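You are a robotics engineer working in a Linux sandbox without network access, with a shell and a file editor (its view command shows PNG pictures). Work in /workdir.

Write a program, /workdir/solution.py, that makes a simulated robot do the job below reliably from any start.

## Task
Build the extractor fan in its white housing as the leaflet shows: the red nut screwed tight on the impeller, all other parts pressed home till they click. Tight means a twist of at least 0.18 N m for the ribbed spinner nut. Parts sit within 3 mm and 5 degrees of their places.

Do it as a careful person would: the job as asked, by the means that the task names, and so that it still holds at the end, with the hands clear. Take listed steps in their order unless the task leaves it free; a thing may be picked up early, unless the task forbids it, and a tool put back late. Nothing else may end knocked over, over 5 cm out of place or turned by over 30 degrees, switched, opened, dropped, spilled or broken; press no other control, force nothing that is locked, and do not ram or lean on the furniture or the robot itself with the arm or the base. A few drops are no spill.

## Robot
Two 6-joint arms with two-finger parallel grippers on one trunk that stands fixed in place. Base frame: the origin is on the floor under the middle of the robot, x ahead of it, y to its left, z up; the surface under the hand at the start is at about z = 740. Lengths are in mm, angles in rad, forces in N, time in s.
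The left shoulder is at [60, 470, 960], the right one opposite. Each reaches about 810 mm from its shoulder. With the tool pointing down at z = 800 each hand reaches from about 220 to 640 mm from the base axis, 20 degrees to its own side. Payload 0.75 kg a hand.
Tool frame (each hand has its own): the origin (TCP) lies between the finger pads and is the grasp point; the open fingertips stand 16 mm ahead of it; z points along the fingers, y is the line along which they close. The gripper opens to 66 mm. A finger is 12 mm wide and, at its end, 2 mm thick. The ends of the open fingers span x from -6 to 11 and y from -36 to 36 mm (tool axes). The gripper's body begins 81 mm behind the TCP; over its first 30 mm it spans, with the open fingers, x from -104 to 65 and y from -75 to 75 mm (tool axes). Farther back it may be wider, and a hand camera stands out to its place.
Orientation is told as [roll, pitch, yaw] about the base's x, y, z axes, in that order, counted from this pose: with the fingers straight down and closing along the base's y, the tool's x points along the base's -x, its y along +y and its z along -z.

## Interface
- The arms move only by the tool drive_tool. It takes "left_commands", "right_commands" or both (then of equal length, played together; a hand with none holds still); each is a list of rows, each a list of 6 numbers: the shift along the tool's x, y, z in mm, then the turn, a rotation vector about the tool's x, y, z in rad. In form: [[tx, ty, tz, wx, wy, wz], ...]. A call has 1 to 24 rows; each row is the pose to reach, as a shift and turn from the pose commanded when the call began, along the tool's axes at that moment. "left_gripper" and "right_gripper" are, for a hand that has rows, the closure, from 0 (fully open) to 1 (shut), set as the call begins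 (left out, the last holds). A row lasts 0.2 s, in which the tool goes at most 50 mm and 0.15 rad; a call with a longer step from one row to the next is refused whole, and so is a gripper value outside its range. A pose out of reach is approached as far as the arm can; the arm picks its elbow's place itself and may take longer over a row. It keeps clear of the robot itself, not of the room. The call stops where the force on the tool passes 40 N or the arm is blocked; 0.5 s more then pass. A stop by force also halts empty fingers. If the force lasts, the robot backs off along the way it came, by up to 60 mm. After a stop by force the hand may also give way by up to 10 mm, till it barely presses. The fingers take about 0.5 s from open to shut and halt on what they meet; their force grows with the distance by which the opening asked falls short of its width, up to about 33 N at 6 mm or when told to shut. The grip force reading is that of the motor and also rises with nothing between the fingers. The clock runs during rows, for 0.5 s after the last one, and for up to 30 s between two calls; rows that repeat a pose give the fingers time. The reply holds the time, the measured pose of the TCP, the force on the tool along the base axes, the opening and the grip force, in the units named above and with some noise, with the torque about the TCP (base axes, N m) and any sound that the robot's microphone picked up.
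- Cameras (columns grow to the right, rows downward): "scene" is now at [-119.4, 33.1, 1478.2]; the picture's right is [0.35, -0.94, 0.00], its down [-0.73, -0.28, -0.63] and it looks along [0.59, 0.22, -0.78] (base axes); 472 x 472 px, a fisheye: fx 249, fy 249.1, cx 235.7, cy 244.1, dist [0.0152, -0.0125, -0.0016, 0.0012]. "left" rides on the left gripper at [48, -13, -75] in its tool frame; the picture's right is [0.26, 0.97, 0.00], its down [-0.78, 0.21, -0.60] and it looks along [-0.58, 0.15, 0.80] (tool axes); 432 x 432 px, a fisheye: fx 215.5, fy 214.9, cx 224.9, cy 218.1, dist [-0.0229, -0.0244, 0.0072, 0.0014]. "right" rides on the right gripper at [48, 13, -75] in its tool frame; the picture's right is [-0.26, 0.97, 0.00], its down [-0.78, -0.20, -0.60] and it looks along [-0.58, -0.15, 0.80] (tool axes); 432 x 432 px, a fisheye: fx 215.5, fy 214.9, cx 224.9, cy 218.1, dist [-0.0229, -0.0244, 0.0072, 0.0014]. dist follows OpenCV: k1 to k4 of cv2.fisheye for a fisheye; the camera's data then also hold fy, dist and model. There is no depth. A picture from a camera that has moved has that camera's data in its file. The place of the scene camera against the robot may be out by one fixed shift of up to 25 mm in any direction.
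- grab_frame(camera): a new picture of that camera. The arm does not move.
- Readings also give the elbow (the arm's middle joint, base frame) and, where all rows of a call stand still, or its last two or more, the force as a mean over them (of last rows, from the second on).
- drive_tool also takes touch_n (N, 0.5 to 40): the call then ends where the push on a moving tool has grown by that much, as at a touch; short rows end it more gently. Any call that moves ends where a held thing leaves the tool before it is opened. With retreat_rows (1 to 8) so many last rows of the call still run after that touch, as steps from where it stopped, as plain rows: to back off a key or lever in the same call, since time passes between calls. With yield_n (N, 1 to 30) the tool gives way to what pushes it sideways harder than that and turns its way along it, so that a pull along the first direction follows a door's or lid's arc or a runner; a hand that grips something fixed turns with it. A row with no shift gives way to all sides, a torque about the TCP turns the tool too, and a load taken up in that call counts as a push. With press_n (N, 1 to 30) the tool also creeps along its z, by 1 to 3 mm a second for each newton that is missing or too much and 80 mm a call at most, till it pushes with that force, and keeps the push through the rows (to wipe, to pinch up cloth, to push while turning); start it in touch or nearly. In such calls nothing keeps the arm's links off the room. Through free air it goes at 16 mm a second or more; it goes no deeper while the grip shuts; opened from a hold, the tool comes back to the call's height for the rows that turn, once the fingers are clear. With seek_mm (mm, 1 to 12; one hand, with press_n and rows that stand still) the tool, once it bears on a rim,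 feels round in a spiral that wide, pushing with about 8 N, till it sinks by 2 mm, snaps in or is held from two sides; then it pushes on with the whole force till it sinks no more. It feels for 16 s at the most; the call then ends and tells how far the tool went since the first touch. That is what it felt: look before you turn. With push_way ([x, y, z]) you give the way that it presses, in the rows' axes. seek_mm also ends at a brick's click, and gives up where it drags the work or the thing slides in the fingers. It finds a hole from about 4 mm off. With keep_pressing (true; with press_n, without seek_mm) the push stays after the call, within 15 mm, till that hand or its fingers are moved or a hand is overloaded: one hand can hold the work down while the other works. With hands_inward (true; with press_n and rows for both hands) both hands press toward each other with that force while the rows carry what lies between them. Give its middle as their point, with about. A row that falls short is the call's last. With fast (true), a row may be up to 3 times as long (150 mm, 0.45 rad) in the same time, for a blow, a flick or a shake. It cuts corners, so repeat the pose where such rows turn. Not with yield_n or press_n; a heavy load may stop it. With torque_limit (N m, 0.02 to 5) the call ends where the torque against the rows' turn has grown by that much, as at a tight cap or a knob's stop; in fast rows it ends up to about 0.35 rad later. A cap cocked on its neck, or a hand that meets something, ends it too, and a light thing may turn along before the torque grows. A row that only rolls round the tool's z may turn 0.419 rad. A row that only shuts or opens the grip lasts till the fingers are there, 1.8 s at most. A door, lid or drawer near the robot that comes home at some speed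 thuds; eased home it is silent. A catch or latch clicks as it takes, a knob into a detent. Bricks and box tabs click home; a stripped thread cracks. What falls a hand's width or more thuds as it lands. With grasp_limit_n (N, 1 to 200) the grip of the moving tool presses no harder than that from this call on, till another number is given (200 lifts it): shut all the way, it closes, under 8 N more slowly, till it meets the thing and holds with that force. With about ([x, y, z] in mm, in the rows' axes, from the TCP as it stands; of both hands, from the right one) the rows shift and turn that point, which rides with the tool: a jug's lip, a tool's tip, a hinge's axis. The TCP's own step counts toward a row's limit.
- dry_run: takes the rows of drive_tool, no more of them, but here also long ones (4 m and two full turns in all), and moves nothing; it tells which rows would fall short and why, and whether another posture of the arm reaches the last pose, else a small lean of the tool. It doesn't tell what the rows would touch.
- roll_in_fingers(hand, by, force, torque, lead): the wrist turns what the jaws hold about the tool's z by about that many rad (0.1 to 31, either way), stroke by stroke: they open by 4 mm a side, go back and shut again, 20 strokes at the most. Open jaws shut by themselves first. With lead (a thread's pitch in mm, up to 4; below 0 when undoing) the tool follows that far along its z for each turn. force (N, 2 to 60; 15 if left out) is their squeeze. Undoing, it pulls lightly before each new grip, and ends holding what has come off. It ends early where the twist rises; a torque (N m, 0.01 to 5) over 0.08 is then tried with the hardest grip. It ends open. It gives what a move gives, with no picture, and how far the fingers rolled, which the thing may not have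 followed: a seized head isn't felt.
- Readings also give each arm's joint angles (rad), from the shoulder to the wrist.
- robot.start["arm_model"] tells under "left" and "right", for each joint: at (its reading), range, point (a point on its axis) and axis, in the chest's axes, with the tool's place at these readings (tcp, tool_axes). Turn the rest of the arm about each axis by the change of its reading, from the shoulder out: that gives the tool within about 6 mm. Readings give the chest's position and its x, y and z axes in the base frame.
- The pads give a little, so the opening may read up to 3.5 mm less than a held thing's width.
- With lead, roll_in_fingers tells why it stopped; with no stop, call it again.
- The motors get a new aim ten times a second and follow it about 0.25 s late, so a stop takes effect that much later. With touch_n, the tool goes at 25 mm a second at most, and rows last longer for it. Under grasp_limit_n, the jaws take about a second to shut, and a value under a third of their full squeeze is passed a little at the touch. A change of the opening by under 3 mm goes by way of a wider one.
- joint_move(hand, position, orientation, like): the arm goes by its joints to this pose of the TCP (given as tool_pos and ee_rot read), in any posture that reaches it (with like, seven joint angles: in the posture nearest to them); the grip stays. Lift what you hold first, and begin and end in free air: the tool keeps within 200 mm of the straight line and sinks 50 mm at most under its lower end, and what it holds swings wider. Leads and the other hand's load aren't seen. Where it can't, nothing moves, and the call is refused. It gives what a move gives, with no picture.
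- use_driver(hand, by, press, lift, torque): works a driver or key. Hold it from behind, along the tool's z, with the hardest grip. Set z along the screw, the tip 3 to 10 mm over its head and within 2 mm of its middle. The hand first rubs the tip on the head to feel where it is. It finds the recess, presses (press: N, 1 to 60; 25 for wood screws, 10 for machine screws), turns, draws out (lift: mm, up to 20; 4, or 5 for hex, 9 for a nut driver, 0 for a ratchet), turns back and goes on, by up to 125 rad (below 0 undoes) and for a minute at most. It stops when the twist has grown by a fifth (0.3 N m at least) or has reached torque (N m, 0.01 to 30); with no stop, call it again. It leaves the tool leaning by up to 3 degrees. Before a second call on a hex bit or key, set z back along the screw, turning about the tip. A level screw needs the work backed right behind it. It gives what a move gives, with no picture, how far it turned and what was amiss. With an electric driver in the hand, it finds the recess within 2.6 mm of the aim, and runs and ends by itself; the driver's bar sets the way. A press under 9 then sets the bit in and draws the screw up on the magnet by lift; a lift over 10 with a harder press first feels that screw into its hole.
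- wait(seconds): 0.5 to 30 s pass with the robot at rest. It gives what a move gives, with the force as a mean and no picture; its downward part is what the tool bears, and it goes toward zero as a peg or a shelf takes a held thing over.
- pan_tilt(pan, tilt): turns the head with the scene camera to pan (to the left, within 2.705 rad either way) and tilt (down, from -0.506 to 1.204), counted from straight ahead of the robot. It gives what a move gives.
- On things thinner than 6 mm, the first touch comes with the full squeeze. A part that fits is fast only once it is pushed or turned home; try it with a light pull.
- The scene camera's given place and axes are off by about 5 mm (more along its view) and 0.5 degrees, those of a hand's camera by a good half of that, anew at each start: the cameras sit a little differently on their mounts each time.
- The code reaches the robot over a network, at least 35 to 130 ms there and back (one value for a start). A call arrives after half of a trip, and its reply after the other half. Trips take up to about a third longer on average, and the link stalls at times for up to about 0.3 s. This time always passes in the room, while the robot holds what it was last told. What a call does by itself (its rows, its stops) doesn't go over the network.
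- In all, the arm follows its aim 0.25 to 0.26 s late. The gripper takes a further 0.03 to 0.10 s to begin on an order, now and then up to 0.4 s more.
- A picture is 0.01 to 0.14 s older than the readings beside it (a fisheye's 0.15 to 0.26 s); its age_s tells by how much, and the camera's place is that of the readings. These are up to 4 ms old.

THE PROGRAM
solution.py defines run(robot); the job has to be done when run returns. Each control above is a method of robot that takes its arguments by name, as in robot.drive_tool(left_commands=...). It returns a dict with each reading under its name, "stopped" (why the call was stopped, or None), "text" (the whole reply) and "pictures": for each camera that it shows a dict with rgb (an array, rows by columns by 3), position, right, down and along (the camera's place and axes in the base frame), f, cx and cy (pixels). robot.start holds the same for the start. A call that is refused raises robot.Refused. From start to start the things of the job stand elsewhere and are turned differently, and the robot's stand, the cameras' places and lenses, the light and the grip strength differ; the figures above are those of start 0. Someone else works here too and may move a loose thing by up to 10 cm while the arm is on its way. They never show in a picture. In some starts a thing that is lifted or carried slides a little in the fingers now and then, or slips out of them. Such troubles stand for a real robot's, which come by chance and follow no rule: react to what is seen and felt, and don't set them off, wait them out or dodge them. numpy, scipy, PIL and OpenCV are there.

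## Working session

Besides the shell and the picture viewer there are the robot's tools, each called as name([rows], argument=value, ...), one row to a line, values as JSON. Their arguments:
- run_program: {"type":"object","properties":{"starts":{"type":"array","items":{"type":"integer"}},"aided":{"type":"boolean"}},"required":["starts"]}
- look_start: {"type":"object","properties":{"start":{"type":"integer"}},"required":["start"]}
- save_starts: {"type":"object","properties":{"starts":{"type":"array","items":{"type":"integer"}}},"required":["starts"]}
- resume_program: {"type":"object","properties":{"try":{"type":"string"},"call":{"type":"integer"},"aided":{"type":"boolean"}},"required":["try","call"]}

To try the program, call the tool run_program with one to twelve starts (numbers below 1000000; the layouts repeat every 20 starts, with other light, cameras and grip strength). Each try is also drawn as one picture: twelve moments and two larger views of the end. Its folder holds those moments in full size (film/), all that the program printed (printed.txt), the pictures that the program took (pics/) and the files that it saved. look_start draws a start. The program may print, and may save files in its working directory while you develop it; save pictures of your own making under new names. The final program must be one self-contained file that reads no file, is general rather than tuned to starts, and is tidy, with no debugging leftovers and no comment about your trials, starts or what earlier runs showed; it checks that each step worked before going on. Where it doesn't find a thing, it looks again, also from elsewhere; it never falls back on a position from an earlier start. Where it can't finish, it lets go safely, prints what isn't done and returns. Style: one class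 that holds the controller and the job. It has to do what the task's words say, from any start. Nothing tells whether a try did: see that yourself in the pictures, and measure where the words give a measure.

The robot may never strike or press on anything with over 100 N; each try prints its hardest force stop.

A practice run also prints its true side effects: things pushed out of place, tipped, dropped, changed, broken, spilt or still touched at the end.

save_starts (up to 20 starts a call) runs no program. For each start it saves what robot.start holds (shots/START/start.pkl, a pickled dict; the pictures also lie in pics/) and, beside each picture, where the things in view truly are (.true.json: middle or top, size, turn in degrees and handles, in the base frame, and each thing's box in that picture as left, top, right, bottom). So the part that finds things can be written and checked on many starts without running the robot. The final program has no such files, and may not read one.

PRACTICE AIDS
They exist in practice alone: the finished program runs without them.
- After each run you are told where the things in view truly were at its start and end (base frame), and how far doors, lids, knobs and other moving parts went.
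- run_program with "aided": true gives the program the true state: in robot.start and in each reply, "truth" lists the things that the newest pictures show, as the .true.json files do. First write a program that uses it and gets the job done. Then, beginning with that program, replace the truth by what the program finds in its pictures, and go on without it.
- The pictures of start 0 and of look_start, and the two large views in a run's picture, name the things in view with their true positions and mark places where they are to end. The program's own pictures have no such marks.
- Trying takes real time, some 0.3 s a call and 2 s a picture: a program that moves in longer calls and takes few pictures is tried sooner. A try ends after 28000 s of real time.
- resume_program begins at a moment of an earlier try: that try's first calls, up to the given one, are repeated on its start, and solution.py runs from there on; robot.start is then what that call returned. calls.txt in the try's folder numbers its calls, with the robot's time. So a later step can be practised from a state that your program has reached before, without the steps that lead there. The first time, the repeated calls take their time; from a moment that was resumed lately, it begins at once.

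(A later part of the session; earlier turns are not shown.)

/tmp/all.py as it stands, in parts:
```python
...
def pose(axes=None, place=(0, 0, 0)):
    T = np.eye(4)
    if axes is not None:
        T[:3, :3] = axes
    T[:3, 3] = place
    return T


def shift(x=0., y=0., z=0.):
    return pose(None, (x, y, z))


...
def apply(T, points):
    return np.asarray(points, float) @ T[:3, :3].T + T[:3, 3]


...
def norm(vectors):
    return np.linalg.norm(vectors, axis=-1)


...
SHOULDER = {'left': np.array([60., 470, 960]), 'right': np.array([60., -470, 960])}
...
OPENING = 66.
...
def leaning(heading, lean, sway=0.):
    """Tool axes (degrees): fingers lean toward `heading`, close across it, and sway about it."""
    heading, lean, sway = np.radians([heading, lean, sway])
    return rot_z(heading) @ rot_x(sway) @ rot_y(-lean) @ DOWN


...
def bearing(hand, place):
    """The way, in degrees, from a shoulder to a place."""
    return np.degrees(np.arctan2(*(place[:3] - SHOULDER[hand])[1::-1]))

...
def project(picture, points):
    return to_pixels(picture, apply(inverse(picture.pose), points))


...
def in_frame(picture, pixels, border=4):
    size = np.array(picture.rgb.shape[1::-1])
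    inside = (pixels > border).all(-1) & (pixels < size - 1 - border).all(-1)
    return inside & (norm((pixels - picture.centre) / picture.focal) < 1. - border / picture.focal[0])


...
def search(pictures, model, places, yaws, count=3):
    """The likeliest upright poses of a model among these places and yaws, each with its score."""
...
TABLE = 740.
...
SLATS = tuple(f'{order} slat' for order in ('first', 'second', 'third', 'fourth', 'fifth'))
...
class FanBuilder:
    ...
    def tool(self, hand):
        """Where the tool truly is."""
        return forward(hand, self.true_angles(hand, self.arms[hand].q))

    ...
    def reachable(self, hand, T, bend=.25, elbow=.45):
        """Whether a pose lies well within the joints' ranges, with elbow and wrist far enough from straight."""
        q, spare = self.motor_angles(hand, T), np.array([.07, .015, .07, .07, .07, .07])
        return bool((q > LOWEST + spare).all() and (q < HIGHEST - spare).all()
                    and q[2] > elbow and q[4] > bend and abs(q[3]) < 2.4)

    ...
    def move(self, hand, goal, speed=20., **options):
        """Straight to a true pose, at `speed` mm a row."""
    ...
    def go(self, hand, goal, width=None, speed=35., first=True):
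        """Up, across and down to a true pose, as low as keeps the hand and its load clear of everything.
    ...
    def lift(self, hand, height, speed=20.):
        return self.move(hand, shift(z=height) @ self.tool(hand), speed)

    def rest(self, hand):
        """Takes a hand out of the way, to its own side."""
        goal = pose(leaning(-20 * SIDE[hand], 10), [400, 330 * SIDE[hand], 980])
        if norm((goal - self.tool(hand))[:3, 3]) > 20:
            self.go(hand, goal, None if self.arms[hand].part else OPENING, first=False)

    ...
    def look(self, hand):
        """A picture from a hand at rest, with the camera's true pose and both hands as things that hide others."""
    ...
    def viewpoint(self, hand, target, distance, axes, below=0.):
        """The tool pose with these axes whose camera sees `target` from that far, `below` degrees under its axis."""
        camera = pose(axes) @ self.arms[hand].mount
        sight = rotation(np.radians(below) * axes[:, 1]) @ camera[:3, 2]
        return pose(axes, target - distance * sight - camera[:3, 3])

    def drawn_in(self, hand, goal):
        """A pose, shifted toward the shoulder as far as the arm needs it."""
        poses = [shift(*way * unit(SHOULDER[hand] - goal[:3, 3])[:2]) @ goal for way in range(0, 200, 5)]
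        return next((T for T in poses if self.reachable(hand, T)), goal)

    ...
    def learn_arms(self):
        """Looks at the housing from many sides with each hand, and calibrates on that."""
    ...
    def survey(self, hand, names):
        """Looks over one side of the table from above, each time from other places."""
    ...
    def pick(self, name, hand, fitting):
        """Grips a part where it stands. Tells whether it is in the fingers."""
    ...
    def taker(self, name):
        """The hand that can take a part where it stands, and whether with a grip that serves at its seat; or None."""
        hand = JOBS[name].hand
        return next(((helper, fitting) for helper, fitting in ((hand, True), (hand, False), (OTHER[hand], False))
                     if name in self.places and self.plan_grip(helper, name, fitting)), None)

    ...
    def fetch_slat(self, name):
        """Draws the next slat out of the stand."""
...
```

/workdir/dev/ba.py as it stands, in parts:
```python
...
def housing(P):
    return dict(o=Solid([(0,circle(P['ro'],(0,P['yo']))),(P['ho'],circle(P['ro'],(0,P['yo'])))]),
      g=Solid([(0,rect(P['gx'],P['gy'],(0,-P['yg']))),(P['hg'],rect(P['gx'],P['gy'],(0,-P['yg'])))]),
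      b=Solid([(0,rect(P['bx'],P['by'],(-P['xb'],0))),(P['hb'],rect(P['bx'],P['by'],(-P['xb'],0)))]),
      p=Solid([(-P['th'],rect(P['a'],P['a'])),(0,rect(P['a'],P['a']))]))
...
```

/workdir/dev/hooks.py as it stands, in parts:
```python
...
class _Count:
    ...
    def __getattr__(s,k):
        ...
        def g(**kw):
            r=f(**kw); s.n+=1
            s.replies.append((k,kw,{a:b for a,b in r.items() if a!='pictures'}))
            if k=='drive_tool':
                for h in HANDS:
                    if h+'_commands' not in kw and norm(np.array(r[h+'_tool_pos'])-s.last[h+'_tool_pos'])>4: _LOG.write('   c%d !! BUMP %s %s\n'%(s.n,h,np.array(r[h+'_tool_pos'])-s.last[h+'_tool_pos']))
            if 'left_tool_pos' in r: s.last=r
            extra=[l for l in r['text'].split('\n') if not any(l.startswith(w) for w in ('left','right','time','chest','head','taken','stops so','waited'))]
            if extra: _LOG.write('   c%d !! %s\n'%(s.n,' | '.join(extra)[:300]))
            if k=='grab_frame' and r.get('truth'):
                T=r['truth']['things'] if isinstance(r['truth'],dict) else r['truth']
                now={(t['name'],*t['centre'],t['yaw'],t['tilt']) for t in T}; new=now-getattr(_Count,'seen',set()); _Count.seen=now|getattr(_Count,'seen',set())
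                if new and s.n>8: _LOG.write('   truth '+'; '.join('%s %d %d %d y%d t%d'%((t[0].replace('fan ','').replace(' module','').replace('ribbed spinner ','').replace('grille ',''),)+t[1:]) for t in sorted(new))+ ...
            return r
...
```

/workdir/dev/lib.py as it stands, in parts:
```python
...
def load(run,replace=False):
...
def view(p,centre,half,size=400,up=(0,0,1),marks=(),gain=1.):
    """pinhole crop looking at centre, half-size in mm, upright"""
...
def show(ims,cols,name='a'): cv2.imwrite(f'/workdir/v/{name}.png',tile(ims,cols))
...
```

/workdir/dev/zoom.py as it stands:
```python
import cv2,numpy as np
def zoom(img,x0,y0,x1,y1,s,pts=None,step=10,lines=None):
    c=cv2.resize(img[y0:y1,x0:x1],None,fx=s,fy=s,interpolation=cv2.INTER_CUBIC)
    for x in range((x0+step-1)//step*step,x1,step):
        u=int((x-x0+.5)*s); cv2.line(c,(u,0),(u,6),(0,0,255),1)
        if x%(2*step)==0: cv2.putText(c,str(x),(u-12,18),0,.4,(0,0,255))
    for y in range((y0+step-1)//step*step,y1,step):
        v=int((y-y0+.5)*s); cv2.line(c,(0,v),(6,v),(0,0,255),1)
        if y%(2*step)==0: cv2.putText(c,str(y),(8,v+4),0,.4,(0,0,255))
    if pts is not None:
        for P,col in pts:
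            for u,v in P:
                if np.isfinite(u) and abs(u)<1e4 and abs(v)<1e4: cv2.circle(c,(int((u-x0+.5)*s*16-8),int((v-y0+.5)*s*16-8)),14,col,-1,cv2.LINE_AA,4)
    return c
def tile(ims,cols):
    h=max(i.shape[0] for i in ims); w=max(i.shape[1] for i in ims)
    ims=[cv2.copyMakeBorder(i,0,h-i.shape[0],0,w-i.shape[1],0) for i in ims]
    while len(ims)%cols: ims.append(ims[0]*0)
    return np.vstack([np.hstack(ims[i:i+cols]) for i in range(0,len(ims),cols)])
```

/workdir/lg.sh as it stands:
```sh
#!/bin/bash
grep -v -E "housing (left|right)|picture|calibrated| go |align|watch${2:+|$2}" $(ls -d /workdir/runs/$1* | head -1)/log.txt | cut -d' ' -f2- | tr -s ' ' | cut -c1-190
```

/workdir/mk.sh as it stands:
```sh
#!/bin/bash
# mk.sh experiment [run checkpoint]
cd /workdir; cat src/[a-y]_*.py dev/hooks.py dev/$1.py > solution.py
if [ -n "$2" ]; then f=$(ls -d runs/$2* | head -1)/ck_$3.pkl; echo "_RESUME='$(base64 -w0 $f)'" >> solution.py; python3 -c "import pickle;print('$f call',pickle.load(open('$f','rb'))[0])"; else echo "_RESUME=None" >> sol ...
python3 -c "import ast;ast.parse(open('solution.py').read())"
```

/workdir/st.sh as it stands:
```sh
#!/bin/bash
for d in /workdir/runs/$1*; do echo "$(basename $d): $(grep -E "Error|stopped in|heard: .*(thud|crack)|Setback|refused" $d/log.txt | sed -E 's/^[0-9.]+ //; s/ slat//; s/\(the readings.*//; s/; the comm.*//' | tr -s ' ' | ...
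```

```bash
cd /workdir && ./st.sh 063; ./lg.sh 063_start45 "near|truth" | sed -n '/RESULT fourth/,$p' | awk 'NR<=130' | cut -c1-130
```

```text
063_start35:  | c122 c166 c467 c555 c605 c659 c696 c753 c814 c876 c937 c1029  | D: -50 -56 -57 -58 -59 -63 -64 
063_start45:  c416 !! stopped in row 6 (right hand): the force on the tool passed its limit at 40 N ; | c122 c169 c445 c523 c576 c627 c665 c727 c784 c879 c970 c1218  | D: 65 55 55 53 49 
063_start50:  | c122 c176 c499 c579 c632 c687 c729 c794 c857 c921 c1008 c1094  | D: 108 65 21 -1 -1 -2 -8 -9 
063_start51: c210 Setback the nut slipped out of the fingers;c242 Setback the nut was not found;c266 Setback the nut was not found;c290 Setback the nut was not found;c314 Setback the nut was not found; | c124 c168  | D: 
063_start52:  | c123 c184 c542 c623 c674 c726 c766 c837 c900 c990 c1079 c1169  | D: -30 -35 -36 -37 -37 
063_start53: c99 Setback the motor slipped out of the fingers;c133 Setback the motor was not found;c157 Setback the motor was not found;c255 Setback the motor was not found;c279 Setback the motor was not found; |  | D: 
063_start54:  c422 !! heard: pop | stopped in row 6 (right hand): the force on the tool passed its limit at 40 N ; c470 !! heard: pop | stopped in row 6 (right hand): the force on the tool passed its limit at 40 N ; | c121 c167 c480 c556 c611 c661 c697 c762 c822 c884 c979 c1038  | D: 52 29 26 25 25 23 
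063_start55:  c259 !! heard: snap | stopped in row 2 (right hand): the held thing left the tool; c414 !! stopped in row 7 (right hand): the force on the tool passed its limit at 40 N ; | c121 c166 c455 c535 c610 c657 c696 c754 c814 c913 c1003 c1065  | D: -113 -115 -115 -115 -118 
c970 RESULT fourth slat 9
c971 checkpoint fourth
c981 settled left 1 [ 0.4 0.51 0.66 -0. -0.34 -0.05]
c983 gripped fifth slat 4.00 [ 18.48 -0. 20.8 -91.63 -91.63 50.79] True
c992 settled left 1 [ 0.26 -1.08 1.02 0.05 0.28 -0.02]
c997 measure fifth slat 0.53 125 [-0.16 0.4 2.3 -1.58 -0.02 -0.21] T[-38.6 1.2 56.9 -1.7 -0.4 -0.3] [66, 26, 35, 24, 25, 24, 44, 1
c999 settled left 1 [ 0.61 0.12 0.27 0.02 -0.16 0.25]
c1000 lower 0.00 [-1.37 -0.13 17.75 -0.1 0.08 -0.37] 3.90
c1001 lower 0.00 [-1.65 0.39 13.23 0.11 0.4 -0.34] 3.90
c1002 lower 0 [-1.31 0.25 10.15 0.16 0.22 -0.4 ] 3.90
c1003 lower 0 [-1.28 -0.14 9.91 -0.02 0.23 -0.4 ] 3.90
c1004 lower 2.50 [-1.25 -0.2 9.71 -0.26 0.31 -0.36] 3.90
c1004 sweep 0.00 [0.51 1.16 9.69]
c1005 sweep -3.00 [-1.09 2.61 6.09]
c1006 sweep -6.00 [-0.39 1.71 4.23]
 c1007 !! heard: snap
c1007 lower 2.50 [-0.28 1.51 2.97 0.2 0.11 -0.34] 4.00
c1010 measure fifth slat 0.63 59 [ 0.02 -0.24 7.63 -3.23 0. -0.01] T[-38. -0.2 38.6 -3.2 0. -0. ] [24, 19, 18, 36, 28, 22, 19, 37,
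c1010 ends [ 6.24 13.03] [-0.39 1.68 3.18] 54.93
 c1011 !! heard: pop
c1016 settled left 0 [ 0.59 0.17 -0.21 -0.05 0.04 0.12]
c1021 measure fifth slat 0.48 119 [ 0.12 -0.48 -0.17 -1.29 -0.02 -0.21] T[-38.6 -0.6 55. -1.2 -0. -0.4] [56, 25, 45, 40, 52, 22, 3
c1027 settled left 5 [-0.25 -0.25 0.49 0.08 -0.02 -0.01]
c1028 lower 0.00 [ 0.3 -0.47 18.19 -0.17 -0.32 0.1 ] 3.90
c1029 lower 2.50 [-0.36 0.16 15.12 -0.05 0.1 -0.08] 4.00
c1030 lower 0.00 [ 0.14 0.08 14.84 -0.12 0.08 -0.03] 3.90
c1031 lower 2.50 [ 0.41 -0.19 14.1 -0.34 0.02 0.07] 3.90
c1031 sweep 0.00 [ 2.17 0.98 14.08]
c1032 sweep -3.00 [ 1.85 0.66 13.43]
c1033 sweep -6.00 [ 1.06 0.95 11.9 ]
c1034 sweep -9.00 [ 1. 0.61 10.46]
c1035 sweep -12.00 [-0.4 -2.37 9.33]
c1037 lower 2.50 [-0.69 -2.21 9.66 -0.29 -0.49 -0.25] 3.90
c1038 lower 4 [-0.81 -1.25 8.11 -0.23 -0.25 -0.04] 4.00
c1039 lower 4 [-0.63 -1.08 8.09 -0.26 -0.16 -0.05] 4.00
c1042 measure fifth slat 0.67 88 [-0.18 -4.3 5. -5.1 0.01 0.01] T[-38.2 -4.3 36. -5.1 0. 0. ] [30, 18, 45, 54, 21, 45, 59, 49, 19,
c1042 ends [ 1.63 12.36] [-0.53 -0.8 8.47] 54.68
c1043 lower 2.50 [ 0.45 -1.01 8.13 -0.18 0.19 -0.04] 3.90
c1044 lower 5.00 [ 0.4 -0.66 8.33 -0.17 -0.11 -0.03] 3.90
c1045 lower 7 [-0.01 -0.04 8.19 -0.08 -0.26 -0.06] 3.90
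c1048 measure fifth slat 0.67 87 [ 0.05 -3.24 4.75 -5.49 0. -0. ] T[-37.9 -3.2 35.7 -5.5 0. -0. ] [28, 29, 58, 57, 32, 53, 42, 41,
c1048 ends [ 0.98 12.52] [-0.15 0.17 8.27] 54.77
c1054 settled left 0 [-0.48 -1.21 0.61 -0.14 -0. -0.21]
c1059 measure fifth slat 0.67 150 [ 0.15 -1.8 0.46 -6.37 -0.06 0.17] T[-37.3 -0.4 54.7 -6.2 -0.1 0.4] [36, 19, 21, 100, 31, 36, 21
c1062 settled left 2 [-0.13 0.31 0.42 -0.27 -0.44 -0.01]
c1063 lower 0.00 [ 0.58 1.41 18.01 -0.12 0.04 0.06] 3.90
c1064 lower 2.50 [ 0.18 1.77 13.91 -0.01 -0.14 -0.03] 3.90
c1065 lower 0.00 [ 0.57 1.16 14.22 -0.15 -0.01 0.18] 3.90
c1066 lower 2.50 [ 0.79 0.83 14.06 -0.36 -0.22 0.02] 3.90
c1066 sweep 0.00 [ 2.54 2. 14.08]
c1067 sweep -3.00 [ 2.42 1.9 14.08]
c1068 sweep -6.00 [ 1.87 1.84 14.17]
c1069 sweep -9.00 [-2.12 -1.71 13.49]
c1070 sweep -12.00 [-1.88 -2.13 13.28]
c1072 lower 2.50 [-1.32 -0.69 9.18 0.12 0.07 -0.34] 3.90
c1073 lower 0.00 [-0.57 -1.11 7.35 -1.01 0.33 0.21] 4.00
c1074 lower 0.00 [-0.76 -1.04 7.53 -0.71 0.15 0.09] 3.90
c1075 lower 2.50 [-0.73 -0.99 7.48 -0.32 0.01 0.01] 3.90
c1076 lower 4 [-0.76 -0.8 7.36 -0.32 0.14 -0.08] 3.90
c1079 measure fifth slat 0.74 93 [-0.12 -2.86 8.15 -5.02 -0. 0.03] T[-38.1 -2.9 39.1 -5. -0. 0. ] [30, 34, 66, 61, 40, 36, 65, 57,
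c1079 ends [ 4.87 15.42] [ 0.42 -0.66 7.59] 49.37
c1085 settled left 0 [ 0.19 0.62 2.37 -0.16 -0.13 0.13]
c1090 measure fifth slat 0.65 139 [ 0.06 -0.1 1.4 -4.6 -0.04 0.37] T[-37.2 -1.1 57.7 -4.5 -0.1 0.2] [90, 16, 35, 66, 22, 30, 16, 1
c1093 settled left 1 [-0.59 -0.33 -0.47 -0.12 0.17 0.08]
c1094 lower 0.00 [ 0.08 0.54 15.28 -0.09 -0.14 -0.11] 3.90
c1095 lower 0 [ 0.17 0.6 14.87 -0.12 -0.17 -0.1 ] 3.90
c1096 lower 2.50 [-0.17 0.69 13.18 -0.03 0.13 -0. ] 3.90
c1097 lower 2.50 [-0.07 0.34 12.78 -0.4 0.24 0.07] 3.90
c1097 sweep 0.00 [ 1.68 1.56 12.79]
c1098 sweep -3.00 [0.54 2.51 5.05]
 c1099 !! heard: snap
c1099 sweep -6.00 [0.86 1.92 2.96]
c1102 measure fifth slat 0.56 55 [-0.36 2.29 -0.55 -0.96 0. -0.03] T[-38.4 2.3 30.5 -1. 0. -0. ] [30, 24, 9, 18, 33, 28, 7, 20, 24
c1102 ends [0.44 2.47] [-0.84 2.65 2.55] 41.51
c1109 measure fifth slat 0.56 184 [-0.32 0.53 0.05 -0.5 0.07 -0.11] T[-38.3 0.5 31.1 -0.5 0.1 -0.1] [102, 101, 35, 70, 97, 93, 68,
c1109 ends [1.53 2.58]
c1110 checkpoint fifthin
c1115 settled right 1 [ 0.05 0.69 0.46 0.07 -0.11 0.2 ]
c1116 lower 0.00 [ 0.49 -0.99 2.35 -0.08 -0.02 -0.24] 0.00
c1117 lower 0.00 [ 0.05 0.25 2.26 0.16 -0.09 -0.03] 0.00
c1118 lower 2.50 [ 0.75 -0.68 1.32 0.07 0.01 0.03] 0.00
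c1119 lower 2.50 [ 0.96 -0.73 1.12 0.23 -0.15 -0.17] 0.00
c1120 lower 5.00 [ 0.61 -0.66 1.1 0.04 0.09 -0.16] 0.00
 c1121 !! heard: pop
c1121 lower 7.50 [ 0.2 -0.93 0.82 -0.22 0.22 -0.15] 0.00
c1122 lower 10.00 [ 0.08 -1.05 0.81 -0.13 0.21 -0.17] 0.00
c1127 settled right 0 [ 0.59 -0.01 -1.41 0.05 -0.07 -0.17]
c1128 lower 0.00 [-0.34 -0.76 2.1 -0.26 0.21 0. ] 0.00
c1129 lower 0 [ 1. 0.11 1.46 0.27 -0.38 -0.07] 0.00
c1130 lower 2.50 [ 0.02 0.45 1.23 0.07 -0.08 0. ] 0.00
c1131 lower 5.00 [ 0.21 0.49 1.05 0.15 -0.01 -0.13] 0.00
c1132 lower 7.50 [-0.16 0.59 0.99 -0.12 0.45 -0.07] 0.00
c1133 lower 10.00 [-0.2 0.57 0.82 -0.29 0.26 -0.13] 0.00
 c1135 !! heard: pop
c1138 settled right 0 [ 0.72 -0.55 -0.81 -0.02 -0.14 -0.11]
c1139 lower 0.00 [-0.09 0.39 2.29 -0.09 0.12 0.31] 0.00
 c1140 !! heard: snap
c1140 lower 0 [ 0.84 0.79 1.54 0.06 -0.21 0.16] 0.00
c1141 lower 2.50 [ 0.99 0.9 1.26 0.02 -0.43 0.34] 0.00
c1142 lower 5.00 [ 0.82 0.8 1.38 -0.47 0.13 0.09] 0.00
c1143 lower 7.50 [-0.09 -0.13 1.66 -0.5 0.27 0.07] 0.00
c1149 settled right 1 [ 0.08 -0.32 -0.73 0.16 0.19 -0.22]
c1150 lower 0.00 [ 0.71 -0.58 3.16 -0.1 -0.2 -0.17] 0.00
c1151 lower 0 [ 0.9 -1.01 1.28 -0.05 -0.04 -0.39] 0.00
c1152 lower 0 [ 1.08 -0.63 1.16 -0.01 -0.18 -0.26] 0.00
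c1153 lower 2.50 [ 0.8 -0.25 0.92 0.34 -0.02 0.08] 0.00
c1154 lower 5.00 [ 0.88 -0.37 0.92 -0.01 0.26 -0.25] 0.00
c1155 lower 7.50 [ 0.86 -0.29 0.71 0.05 0.35 -0.27] 0.00
c1156 lower 10.00 [ 0.83 -0.39 0.74 -0.21 0.18 -0.28] 0.00
 c1157 !! heard: pop
c1161 settled right 0 [ 0.42 0.09 -0.95 0.2 -0.07 0.06]
c1162 lower 0.00 [-1.03 0.31 1.79 -0.18 0.25 0.21] 0.00
c1163 lower 0 [ 1.03 -0.3 0.65 -0.07 -0.23 -0.21] 0.00
c1164 lower 0 [ 1.19 -0.15 0.57 0.05 -0.24 -0.25] 0.00
c1165 lower 2.50 [ 1.31 0.11 0.31 0.15 -0.44 -0.29] 0.00
c1166 lower 5.00 [ 1. 0.07 0.29 -0.13 0.17 0.08] 0.00
c1167 lower 7.50 [ 1.01 0.03 0.12 -0.12 0.2 -0.2 ] 0.00
c1168 lower 10.00 [ 0.92 -0.16 0.03 -0.04 0.24 -0.39] 0.00
c1173 settled right 0 [-0.04 0.43 -0.63 0.09 0.18 0.02]
c1174 lower 0.00 [-0.63 0.1 3.1 0.02 0.12 0.11] 0.00
c1175 lower 0 [-0.33 0.1 0.91 -0.01 0.04 0.1 ] 0.00
c1176 lower 0 [ 0.27 0.61 0.54 0.45 -0.23 0.15] 0.00
c1177 lower 2.50 [ 0.09 0.4 0.55 0.19 -0.07 -0.04] 0.00
c1178 lower 5.00 [ 0.25 0.42 0.36 0.03 -0.26 -0.07] 0.00
c1179 lower 7.50 [-0.12 -0.03 0.48 -0.16 0.36 -0.07] 0.00
c1180 lower 10.00 [-0.65 -2.22 0.78 -0.77 0.26 0.21] 0.00
c1187 settled right 2 [ 0.62 0.23 0.26 0.17 -0.23 -0.28]
c1188 lower 0.00 [-0.38 0.26 0.83 -0. -0.09 -0.14] 0.00
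c1189 lower 0 [ 0.3 1.03 0.4 0.32 0.09 -0. ] 0.00
c1190 lower 2.50 [ 0.4 1.12 0.09 0.2 0.01 -0. ] 0.00
```

```bash
cd /workdir && cat > dev/t65.py <<'EOF'
import glob,re,sys,numpy as np
for f in sorted(glob.glob('/workdir/runs/0[4-9]*/log.txt')):
    L=open(f).read().split('\n'); out=[]; last=None; n=0
    for l in L:
        m=re.search(r'gripped (\w+)',l)
        if m: last=m.group(1); n+=1
        if 'slipped' in l: out.append('OUT:'+str(last))
        m=re.search(r'measure (\w+)[^\[]*\[([^\]]*)\]',l)
        if m and last==m.group(1):
            v=np.array(m.group(2).split(),float); 
            if np.linalg.norm(v[:3])>4.5 or abs(v[3:]).max()>4.5: out.append('%s %s'%(last,' '.join('%.0f'%x for x in v)))
            last=None
    if n>=3 or out: print(f.split('/')[3],n,' | '.join(out))
EOF
python3 dev/t65.py
```

```text
040_start14 71 
042_start14 9 
043_start14 4 
044_start1 95 
044_start13 63 
044_start3 54 
044_start5 77 
048_start2 6 
048_start4 6 fifth 0 -1 -7 1 0 0
048_start6 6 fifth 0 0 -7 0 -0 -0 | OUT:None
048_start7 6 
049_start6 5 
050_start28 12 third -2 -5 -8 8 -0 0
050_start31 16 OUT:impeller | capacitor -0 -2 2 -5 1 0 | first 1 -2 -4 4 -0 -0
050_start32 13 capacitor -0 -0 2 -2 5 0
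050_start35 13 
050_start36 13 
050_start38 13 impeller -0 1 1 0 -1 7
062_start28 14 capacitor -1 -2 0 -3 5 -0
062_start35 13 capacitor -1 -2 0 -4 5 0
062_start36 14 fifth -2 1 6 -6 -0 0
062_start38 13 
062_start43 14 
062_start45 13 
063_start35 13 
063_start45 13 
063_start50 13 switch 0 0 1 1 5 -1 | cover 2 -1 -8 -1 -1 0
063_start51 3 OUT:None
063_start52 13 capacitor -2 -1 2 -1 6 -0
063_start53 1 OUT:motor
063_start54 13 
063_start55 14 
```

```bash
cd /workdir && cp -r src bak/src_063 && cat > dev/e20.py <<'EOF'
def _truth(b,hand):
    T=b.robot.grab_frame(camera=hand).get('truth') or []
    return T
def experiment(b):
    b.learn_arms()
    b.survey('right', ('cover', 'nut', 'capacitor', 'timer', 'switch')); b.rest('right')
    b.survey('left', ('stand', 'impeller', 'motor'))
    b.note('checkpoint','survey')
    rng=np.random.default_rng(int(abs(b.housing[0,3])*1000)%9973)
    b.drops=[]
    for name in ('nut','capacitor','timer','switch','first slat','impeller','motor','second slat'):
        try:
            for _ in range(3):
                if name in SLATS:
                    hand='left'; b.fetch_slat(name); break
                t=b.taker(name)
                if t and b.pick(name,*t): hand=t[0]; break
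            else: continue
            h=rng.uniform(30,90)-30*(name in SLATS)
            b.lift(hand,h)
            arm=b.arms[hand]; at=(b.tool(hand)@arm.held)[:3,3]; arm.part=None
            b.move(hand,shift(z=40)@b.tool(hand),width=OPENING)
            b.note('DROP',name,at)
            place=np.r_[at[:2],TABLE]; first=len(_PICS); tr=[]
            for turn in (-15,20):
                axes=leaning(bearing(hand,place)+turn,5)
                b.go(hand,b.drawn_in(hand,b.viewpoint(hand,place,240,axes,16)),OPENING); b.look(hand); tr.append(b.robot.last_truth)
            b.drops.append((name,hand,at,first,tr))
        except Setback as e: b.note('Setback',e)
EOF
python3 - <<'EOF'
s=open('/workdir/dev/hooks.py').read()
s=s.replace("            if k=='grab_frame' and r.get('truth'):\n","            if k=='grab_frame': s.last_truth=r.get('truth')\n            if k=='grab_frame' and r.get('truth'):\n")
open('/workdir/dev/hooks.py','w').write(s)
EOF
./mk.sh e20; python3 -c "
import json;print(json.dumps(json.load(open('/workdir/shots/0/pics/000_scene.true.json')) if 0 else json.load(open(__import__('glob').glob('/workdir/shots/0/pics/*scene*.true.json')[0])))[:1500])"
```

```text
{"time_s": 0.0, "things": [{"name": "fan impeller", "centre": [629.0, 205.0, 753.0], "size": [91.0, 93.0, 26.0], "yaw": -88.0, "tilt": 0, "foot_top_z": [740.0, 766.0], "box": [257, 202, 278, 220]}, {"name": "fan motor", "centre": [433.0, 157.0, 776.0], "size": [42.0, 42.0, 72.0], "yaw": -91.0, "tilt": 0, "foot_top_z": [740.0, 812.0], "box": [258, 236, 270, 253]}, {"name": "ribbed spinner nut", "centre": [580.0, -434.0, 748.0], "size": [26.0, 26.0, 16.0], "yaw": -77.0, "tilt": 0, "foot_top_z": [740.0, 756.0], "box": [406, 258, 412, 265]}, {"name": "capacitor", "centre": [575.0, -363.0, 752.0], "size":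 [18.0, 18.0, 25.0], "yaw": -86.0, "tilt": 0, "foot_top_z": [740.0, 765.0]}, {"name": "timer module", "centre": [680.0, -317.0, 752.0], "size": [16.0, 40.0, 25.0], "yaw": -70.0, "tilt": 0, "foot_top_z": [740.0, 765.0], "box": [382, 230, 389, 241]}, {"name": "switch module", "centre": [716.0, -268.0, 752.0], "size": [28.0, 18.0, 24.0], "yaw": -90.0, "tilt": 0, "foot_top_z": [740.0, 764.0], "box": [371, 223, 379, 230]}, {"name": "fan cover", "centre": [512.0, -214.0, 761.0], "size": [184.0, 184.0, 42.0], "yaw": -115.0, "tilt": 0, "foot_top_z": [740.0, 782.0], "box": [330, 228, 393, 293]}, {"name": "grille slat", "centre": [502.0, 326.0, 760.0], "size": [127.0, 5.0, 20.0], "yaw": -85.0, "tilt": 0, "foot_top_z": [750.0, 770.0], "box": [212, 216, 243, 226]}, {"name": "grille slat", "centre": [530.0, 329.0, 760.0], "size": [127.0, 5.0, 20.0], "yaw": -85.0, "tilt": 0, "foot_top_z": [750.
```

run_program(starts=[60,61,62,63,64,65], aided=true)

```text
start 60: the program ran to its end; ended at 366 s after 285 calls; force stops 0; side effects: none; picture: runs/064_start60/film.png
truly, at the start (base frame, mm): fan impeller middle [629.0, 205.0, 753.0], turned -88.0 degrees; fan motor middle [433.0, 157.0, 776.0], turned -91.0 degrees; ribbed spinner nut middle [580.0, -434.0, 748.0], turned -77.0 degrees; capacitor middle [575.0, -363.0, 752.0], turned -86.0 degrees; timer module middle [680.0, -317.0, 752.0], turned -70.0 degrees; switch module middle [716.0, -268.0, 752.0], turned -90.0 degrees; fan cover middle [512.0, -214.0, 761.0], turned -115.0 degrees; grille slat middle [502.0, 326.0, 760.0], turned -85.0 degrees; grille slat middle [530.0, 329.0, 760.0], turned -85.0 degrees; grille slat middle [558.0, 331.0, 760.0], turned -85.0 degrees; grille slat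 middle [586.0, 333.0, 760.0], turned -85.0 degrees; grille slat middle [614.0, 336.0, 760.0], turned -85.0 degrees
truly, at the end (base frame, mm): fan impeller middle [629.0, 205.0, 753.0], turned -88.0 degrees; fan motor middle [436.0, 155.0, 776.0], turned -92.0 degrees; ribbed spinner nut middle [578.0, -432.0, 748.0], turned -82.0 degrees; capacitor middle [432.0, -362.0, 752.0], turned -95.0 degrees; timer module middle [658.0, -324.0, 752.0], turned -78.0 degrees; switch module middle [713.0, -268.0, 752.0], turned -90.0 degrees; fan cover middle [512.0, -214.0, 761.0], turned -115.0 degrees; grille slat middle [501.0, 327.0, 760.0], turned -86.0 degrees; grille slat middle [530.0, 329.0, 760.0], turned -85.0 degrees; grille slat middle [558.0, 331.0, 760.0], turned -86.0 degrees; grille slat middle [586.0, 333.0, 760.0], turned -86.0 degrees; grille slat middle [613.0, 335.0, 760.0], turned -86.0 degrees; slat stand middle [558.0, 331.0, 748.0], turned -86.0 degrees; leaflet middle [835.0, 65.0, 873.0], turned -82.0 degrees

start 61: the program ran to its end; ended at 346 s after 255 calls; force stops 0; side effects: none; picture: runs/064_start61/film.png
truly, at the start (base frame, mm): fan impeller middle [639.0, 191.0, 753.0], turned -70.0 degrees; fan motor middle [539.0, 215.0, 776.0], turned -96.0 degrees; ribbed spinner nut middle [489.0, -428.0, 748.0], turned -105.0 degrees; timer module middle [642.0, -398.0, 752.0], turned -55.0 degrees; switch module middle [712.0, -400.0, 752.0], turned -75.0 degrees; fan cover middle [529.0, -256.0, 761.0], turned -95.0 degrees; grille slat middle [536.0, 336.0, 760.0], turned -63.0 degrees; grille slat middle [561.0, 349.0, 760.0], turned -63.0 degrees; grille slat middle [586.0, 361.0, 760.0], turned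 -63.0 degrees; grille slat middle [610.0, 374.0, 760.0], turned -63.0 degrees; grille slat middle [635.0, 387.0, 760.0], turned -63.0 degrees; slat stand middle [586.0, 361.0, 748.0], turned -63.0 degrees
truly, at the end (base frame, mm): fan impeller middle [640.0, 192.0, 753.0], turned -70.0 degrees; fan motor middle [538.0, 215.0, 776.0], turned -96.0 degrees; capacitor middle [540.0, -428.0, 749.0], turned 23.0 degrees; timer module middle [643.0, -399.0, 752.0], turned -55.0 degrees; switch module middle [712.0, -399.0, 752.0], turned -75.0 degrees; fan cover middle [529.0, -256.0, 761.0], turned -95.0 degrees; grille slat middle [544.0, 337.0, 759.0], turned -60.0 degrees; grille slat middle [567.0, 353.0, 759.0], turned -63.0 degrees; grille slat middle [585.0, 361.0, 760.0], turned -63.0 degrees; grille slat middle [610.0, 374.0, 760.0], turned -63.0 degrees; grille slat middle [635.0, 387.0, 760.0], turned -63.0 degrees; slat stand middle [585.0, 361.0, 748.0], turned -63.0 degrees; leaflet middle [814.0, -130.0, 873.0], turned -93.0 degrees

start 62: the program ran to its end; ended at 327 s after 252 calls; force stops 0; side effects: none; picture: runs/064_start62/film.png
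truly, at the start (base frame, mm): fan impeller middle [651.0, 189.0, 753.0], turned -113.0 degrees; fan motor middle [534.0, 205.0, 776.0], turned -59.0 degrees; ribbed spinner nut middle [539.0, -394.0, 748.0], turned -82.0 degrees; timer module middle [638.0, -372.0, 752.0], turned -58.0 degrees; switch module middle [671.0, -430.0, 752.0], turned -81.0 degrees; fan cover middle [588.0, -229.0, 761.0], turned -86.0 degrees; grille slat middle [555.0, 383.0, 760.0], turned -121.0 degrees; grille slat middle [579.0, 369.0, 760.0], turned -121.0 degrees; grille slat middle [603.0, 355.0, 760.0], turned -121.0 degrees; grille slat middle [627.0, 340.0, 760.0], turned -121.0 degrees; grille slat middle [651.0, 326.0, 760.0], turned -121.0 degrees
truly, at the end (base frame, mm): fan impeller middle [648.0, 188.0, 753.0], turned -113.0 degrees; fan motor middle [535.0, 205.0, 776.0], turned -59.0 degrees; ribbed spinner nut middle [539.0, -395.0, 748.0], turned -84.0 degrees; capacitor middle [568.0, -445.0, 749.0], turned -63.0 degrees; timer module middle [638.0, -374.0, 752.0], turned -56.0 degrees; switch module middle [672.0, -430.0, 752.0], turned -81.0 degrees; fan cover middle [588.0, -229.0, 761.0], turned -86.0 degrees; grille slat middle [553.0, 383.0, 760.0], turned -121.0 degrees; grille slat middle [577.0, 369.0, 760.0], turned -121.0 degrees; grille slat middle [602.0, 355.0, 760.0], turned -121.0 degrees; grille slat middle [626.0, 341.0, 760.0], turned -121.0 degrees; grille slat middle [650.0, 327.0, 760.0], turned -121.0 degrees; slat stand middle [601.0, 355.0, 748.0], turned -121.0 degrees; leaflet middle [834.0, 0.0, 873.0], turned -91.0 degrees

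start 63: the program ran to its end; ended at 348 s after 258 calls; force stops 0; side effects: none; picture: runs/064_start63/film.png
truly, at the start (base frame, mm): fan impeller middle [550.0, 193.0, 753.0], turned -76.0 degrees; fan motor middle [397.0, 137.0, 776.0], turned -95.0 degrees; ribbed spinner nut middle [404.0, -409.0, 748.0], turned -70.0 degrees; capacitor middle [672.0, -396.0, 752.0], turned -99.0 degrees; timer module middle [498.0, -428.0, 752.0], turned -73.0 degrees; switch module middle [713.0, -339.0, 752.0], turned -69.0 degrees; fan cover middle [511.0, -204.0, 761.0], turned -104.0 degrees; grille slat middle [494.0, 354.0, 760.0], turned -103.0 degrees; grille slat middle [522.0, 348.0, 760.0], turned -103.0 degrees; grille slat middle [549.0, 342.0, 760.0], turned -103.0 degrees; grille slat middle [576.0, 335.0, 760.0], turned -103.0 degrees; grille slat middle [604.0, 329.0, 760.0], turned -103.0 degrees; slat stand middle [549.0, 342.0, 748.0], turned -103.0 degrees
truly, at the end (base frame, mm): fan impeller middle [550.0, 192.0, 753.0], turned -76.0 degrees; fan motor middle [394.0, 138.0, 776.0], turned -95.0 degrees; ribbed spinner nut middle [353.0, -457.0, 748.0], turned -70.0 degrees; capacitor middle [653.0, -396.0, 749.0], turned -89.0 degrees; timer module middle [532.0, -445.0, 748.0], turned -53.0 degrees; switch module middle [678.0, -356.0, 749.0], turned -55.0 degrees; fan cover middle [511.0, -204.0, 761.0], turned -104.0 degrees; grille slat middle [493.0, 354.0, 760.0], turned -103.0 degrees; grille slat middle [514.0, 350.0, 759.0], turned -103.0 degrees; grille slat middle [549.0, 342.0, 760.0], turned -103.0 degrees; grille slat middle [576.0, 335.0, 760.0], turned -103.0 degrees; grille slat middle [603.0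, 329.0, 760.0], turned -103.0 degrees; slat stand middle [549.0, 342.0, 748.0], turned -103.0 degrees; leaflet middle [798.0, 107.0, 873.0], turned -87.0 degrees

start 64: the program ran to its end; ended at 335 s after 258 calls; force stops 0; side effects: none; picture: runs/064_start64/film.png
truly, at the start (base frame, mm): fan impeller middle [560.0, 175.0, 753.0], turned -88.0 degrees; fan motor middle [417.0, 179.0, 776.0], turned -74.0 degrees; ribbed spinner nut middle [391.0, -360.0, 748.0], turned -59.0 degrees; capacitor middle [448.0, -386.0, 752.0], turned -88.0 degrees; timer module middle [640.0, -405.0, 752.0], turned -90.0 degrees; switch module middle [726.0, -288.0, 752.0], turned -116.0 degrees; fan cover middle [551.0, -243.0, 761.0], turned -76.0 degrees; grille slat middle [527.0, 391.0, 760.0], turned -115.0 degrees; grille slat middle [552.0, 380.0, 760.0], turned -115.0 degrees; grille slat middle [577.0, 368.0, 760.0], turned -115.0 degrees; grille slat middle [603.0, 356.0, 760.0], turned -115.0 degrees; grille slat middle [628.0, 345.0, 760.0], turned -115.0 degrees
truly, at the end (base frame, mm): fan impeller middle [560.0, 174.0, 753.0], turned -87.0 degrees; fan motor middle [415.0, 178.0, 776.0], turned -74.0 degrees; ribbed spinner nut middle [389.0, -360.0, 748.0], turned -59.0 degrees; capacitor middle [445.0, -320.0, 749.0], turned -177.0 degrees; timer module middle [610.0, -404.0, 752.0], turned -89.0 degrees; switch module middle [721.0, -287.0, 752.0], turned -100.0 degrees; fan cover middle [551.0, -243.0, 761.0], turned -76.0 degrees; grille slat middle [528.0, 390.0, 760.0], turned -114.0 degrees; grille slat middle [558.0, 377.0, 767.0], turned -114.0 degrees; grille slat middle [580.0, 368.0, 760.0], turned -114.0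 degrees; grille slat middle [605.0, 356.0, 760.0], turned -114.0 degrees; grille slat middle [630.0, 345.0, 760.0], turned -114.0 degrees; slat stand middle [580.0, 368.0, 748.0], turned -114.0 degrees; leaflet middle [806.0, -31.0, 873.0], turned -91.0 degrees

start 65: the program ran to its end; ended at 341 s after 261 calls; force stops 0; side effects: none; picture: runs/064_start65/film.png
truly, at the start (base frame, mm): fan impeller middle [561.0, 208.0, 753.0], turned -117.0 degrees; fan motor middle [459.0, 61.0, 776.0], turned -72.0 degrees; ribbed spinner nut middle [375.0, -373.0, 748.0], turned -111.0 degrees; capacitor middle [532.0, -397.0, 752.0], turned -100.0 degrees; timer module middle [756.0, -319.0, 752.0], turned -91.0 degrees; switch module middle [655.0, -440.0, 752.0], turned -73.0 degrees; fan cover middle [523.0, -223.0, 761.0], turned -81.0 degrees; grille slat middle [554.0, 354.0, 760.0], turned -58.0 degrees; grille slat middle [577.0, 369.0, 760.0], turned -58.0 degrees; grille slat middle [601.0, 384.0, 760.0], turned -58.0 degrees; grille slat middle [625.0, 399.0, 760.0], turned -58.0 degrees; grille slat middle [649.0, 413.0, 760.0], turned -58.0 degrees
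truly, at the end (base frame, mm): fan impeller middle [560.0, 209.0, 753.0], turned -117.0 degrees; fan motor middle [458.0, 62.0, 776.0], turned -72.0 degrees; ribbed spinner nut middle [375.0, -373.0, 748.0], turned -111.0 degrees; capacitor middle [531.0, -397.0, 752.0], turned -100.0 degrees; timer module middle [758.0, -321.0, 752.0], turned -92.0 degrees; switch module middle [655.0, -440.0, 752.0], turned -73.0 degrees; fan cover middle [523.0, -223.0, 761.0], turned -81.0 degrees; grille slat middle [553.0, 355.0, 760.0], turned -58.0 degrees; grille slat middle [583.0, 373.0, 759.0], turned -58.0 degrees; grille slat middle [600.0, 383.0, 760.0], turned -58.0 degrees; grille slat middle [624.0, 398.0, 760.0], turned -58.0 degrees; grille slat middle [648.0, 413.0, 760.0], turned -58.0 degrees; slat stand middle [600.0, 383.0, 748.0], turned -58.0 degrees; leaflet middle [856.0, 68.0, 873.0], turned -86.0 degrees
```

```bash
cd /workdir && cat > dev/t66.py <<'EOF'
exec(open('/workdir/dev/lib.py').read())
ims=[]
for run in sorted(glob.glob('/workdir/runs/%s*'%sys.argv[1])):
    P,d=load(run.split('/')[-1]); b=d['b']
    for name,hand,at,first,tr in b.drops:
        key=name.split()[-1]
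        T=[t for x in tr for t in (x['things'] if isinstance(x,dict) else x) if key in t['name'] and 'stand' not in t['name']]
        if not T: print(run[-7:],name,'none'); continue
        t=min(T,key=lambda t:norm(np.array(t['centre'][:2])-at[:2])-(t['tilt']>3)*30)
        print(run[-7:],name,at.round(),t['centre'],t['yaw'],t['tilt'],t['foot_top_z']) if t['tilt']>3 or t['centre'][2]>762 and key=='slat' else None
        if t['tilt']>3 or key=='slat' and t['centre'][2]>762:
            ims.append(view(P[first+1],t['centre'],85 if key=='slat' else 35,280))
P,d=load('063_start53')
for i in (23,24,25,26,27,28,29):
    try:
        if in_frame(P[i],project(P[i],np.array([[363,54,761.]])))[0]: ims.append(view(P[i],[363,54,761],60,280))
    except Exception as e: pass
show(ims[:20],5)
EOF
python3 dev/t66.py 064
```

```text
start60 capacitor [ 567. -366.  811.] [432.0, -362.0, 752.0] -95.0 180 [740.0, 765.0]
start61 capacitor [ 528. -406.  792.] [540.0, -428.0, 749.0] 23.0 90 [740.0, 758.0]
start61 first slat [528. 339. 793.] [543.0, 337.0, 759.0] -63.0 90 [757.0, 762.0]
start61 second slat [552. 356. 807.] [567.0, 353.0, 759.0] -63.0 90 [757.0, 762.0]
start62 capacitor [ 587. -432.  817.] [568.0, -445.0, 749.0] -63.0 90 [737.0, 761.0]
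start63 capacitor [ 668. -404.  788.] [653.0, -396.0, 749.0] -89.0 90 [739.0, 759.0]
start63 timer [ 495. -436.  794.] [532.0, -445.0, 748.0] -53.0 90 [740.0, 756.0]
start63 switch [ 708. -347.  812.] [678.0, -356.0, 749.0] -55.0 90 [740.0, 758.0]
start63 second slat [532. 345. 819.] [514.0, 350.0, 759.0] -103.0 90 [757.0, 762.0]
start64 capacitor [ 447. -385.  794.] [445.0, -320.0, 749.0] -177.0 90 [740.0, 758.0]
start64 second slat [561. 373. 833.] [558.0, 377.0, 767.0] -114.0 0 [757.0, 777.0]
start65 second slat [571. 369. 821.] [583.0, 373.0, 759.0] -58.0 90 [757.0, 762.0]
```

View /workdir/v/a.png

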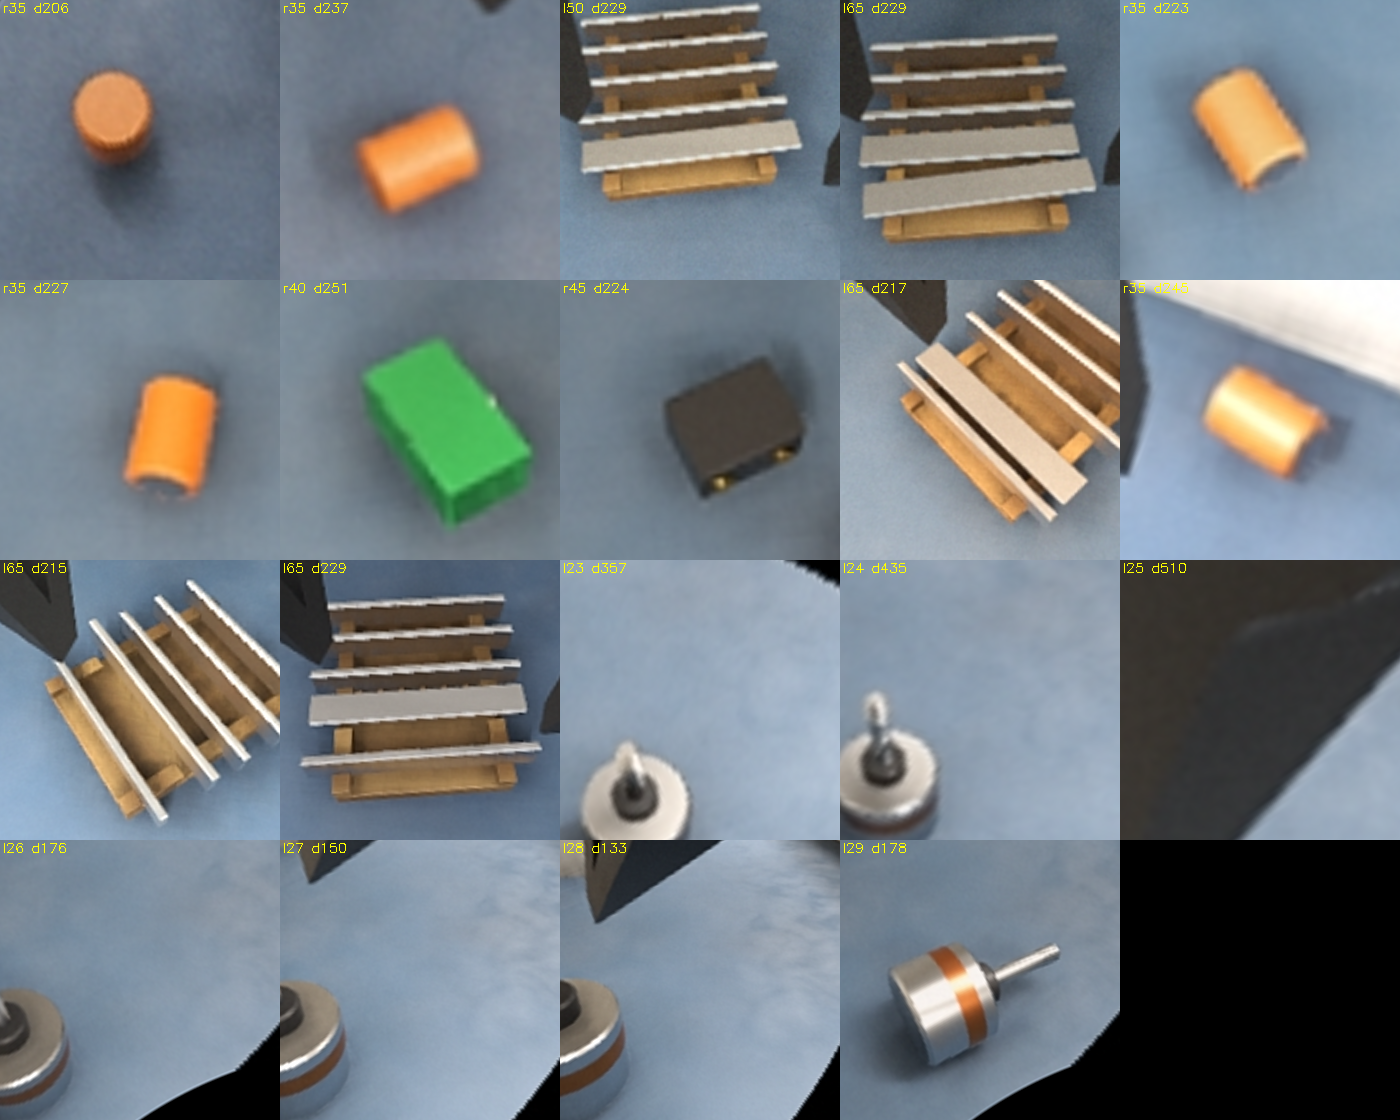

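```bash
cd /workdir && cat > dev/t67.py <<'EOF'
exec(open('/workdir/dev/lib.py').read())
P,d=load('064_start60'); b=d['b']; b.places={}
for hand,spots in (('left',[(330,250),(380,140),(380,40),(450,200),(540,210),(600,350)]),):
  for s in spots:
    c=np.r_[s,752.]; print(hand,s,'dist',norm((c-SHOULDER[hand])[:2]).round())
    for lean in (-40,-30,-15,0,15,30,40,50):
        row=''
        for turn in range(-180,180,10):
            ax=leaning(bearing(hand,c)+turn,lean); T=pose(ax,c-ax@[3.5,0,12.5])
            row+='#' if b.reachable(hand,T) and b.reachable(hand,shift(z=70)@T) else '+' if b.reachable(hand,T) else '.'
        print('%4d'%lean,row[:18],row[18:])
EOF
python3 dev/t67.py
```

```text
left (330, 250) dist 348.0
 -40 ...############### ################..
 -30 ..+############### ################+.
 -15 ...############### ################..
   0 .################# #################.
  15 ..##############.. ...#############..
  30 ..##############.. ...############...
  40 ..##############.. ...############...
  50 ..#############... ......#########...
left (380, 140) dist 460.0
 -40 ..##############.. ...##############.
 -30 ...############### ################..
 -15 .################# #################+
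   0 .################# #################.
  15 .################# ################..
  30 ..##############.. ...#############..
  40 ...##############. ..##############..
  50 .....############. ...###########....
left (380, 40) dist 536.0
 -40 ..#########....... ........#########.
 -30 ..##########...... .......##########.
 -15 .################# #################.
   0 .################# #################.
  15 .################# #################.
  30 .......##########. ..##########......
  40 ........########.. ...########.......
  50 .........########. ..########........
left (450, 200) dist 474.0
 -40 ..############.... .....############.
 -30 ...############### ################..
 -15 .################# #################.
   0 .################# #################.
  15 .################# ################..
  30 .###############.. ...#############..
  40 ....#############. ..#############...
  50 ......###########. ...##########.....
left (540, 210) dist 546.0
 -40 ..########........ .........########.
 -30 ..#########....... ........#########.
 -15 .##############... ....#############.
   0 .################# #################.
  15 ..################ #################.
  30 .......##########. ..##########......
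  40 ........########.. ...########.......
  50 .........########. ..########........
left (600, 350) dist 553.0
 -40 ..########........ .........########.
 -30 ..#########....... ........#########.
 -15 .#############.... .....############.
   0 .################# #################.
  15 ....############## ###############...
  30 ........#########. ..#########.......
  40 .........#######.. ...#######........
  50 .........########. ..########........
```

```bash
cd /workdir && cat > dev/t68.py <<'EOF'
exec(open('/workdir/dev/lib.py').read())
P,d=load('063_start35'); ims=[]
for name in ('nut','capacitor','timer','switch'):
    c=[(norm(p.pose[:3,3]-p.places[name][:3,3]),p.index) for p in P if name in p.places and p.places[name][2,3]<760 and in_frame(p,project(p,p.places[name][None,:3,3]))[0]]
    for dist,i in sorted(c)[:3:2]:
        p=P[i]; T=p.places[name]
        ims.append(view(p,apply(T,[0,0,12]),26,250))
show(ims,4)
EOF
python3 dev/t68.py
```

```text
(no output)
```

View /workdir/v/a.png

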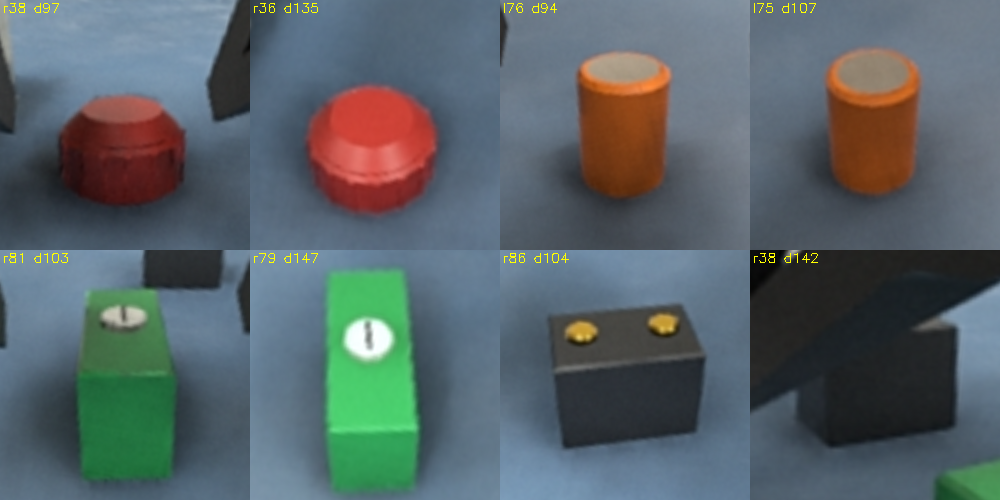

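```bash
cd /workdir && cat dev/ed.py && grep -n "offset(" src/*.py | grep -v "def offset" | wc -l
```

```text
def sub(p,old,new):
    s=open(p).read(); assert old in s,(p,old); open(p,'w').write(s.replace(old,new,1))
def cut(p,a,b,new):
    s=open(p).read(); i=s.index(a); j=s.index(b,i) if b else len(s); open(p,'w').write(s[:i]+new+s[j:])
A,B,C,D,E,F,G,H,I=['/workdir/src/'+n+'.py' for n in 'a_geometry b_vision c_models d_control e_seeing f_handling g_job h_slats i_build'.split()]
11
```

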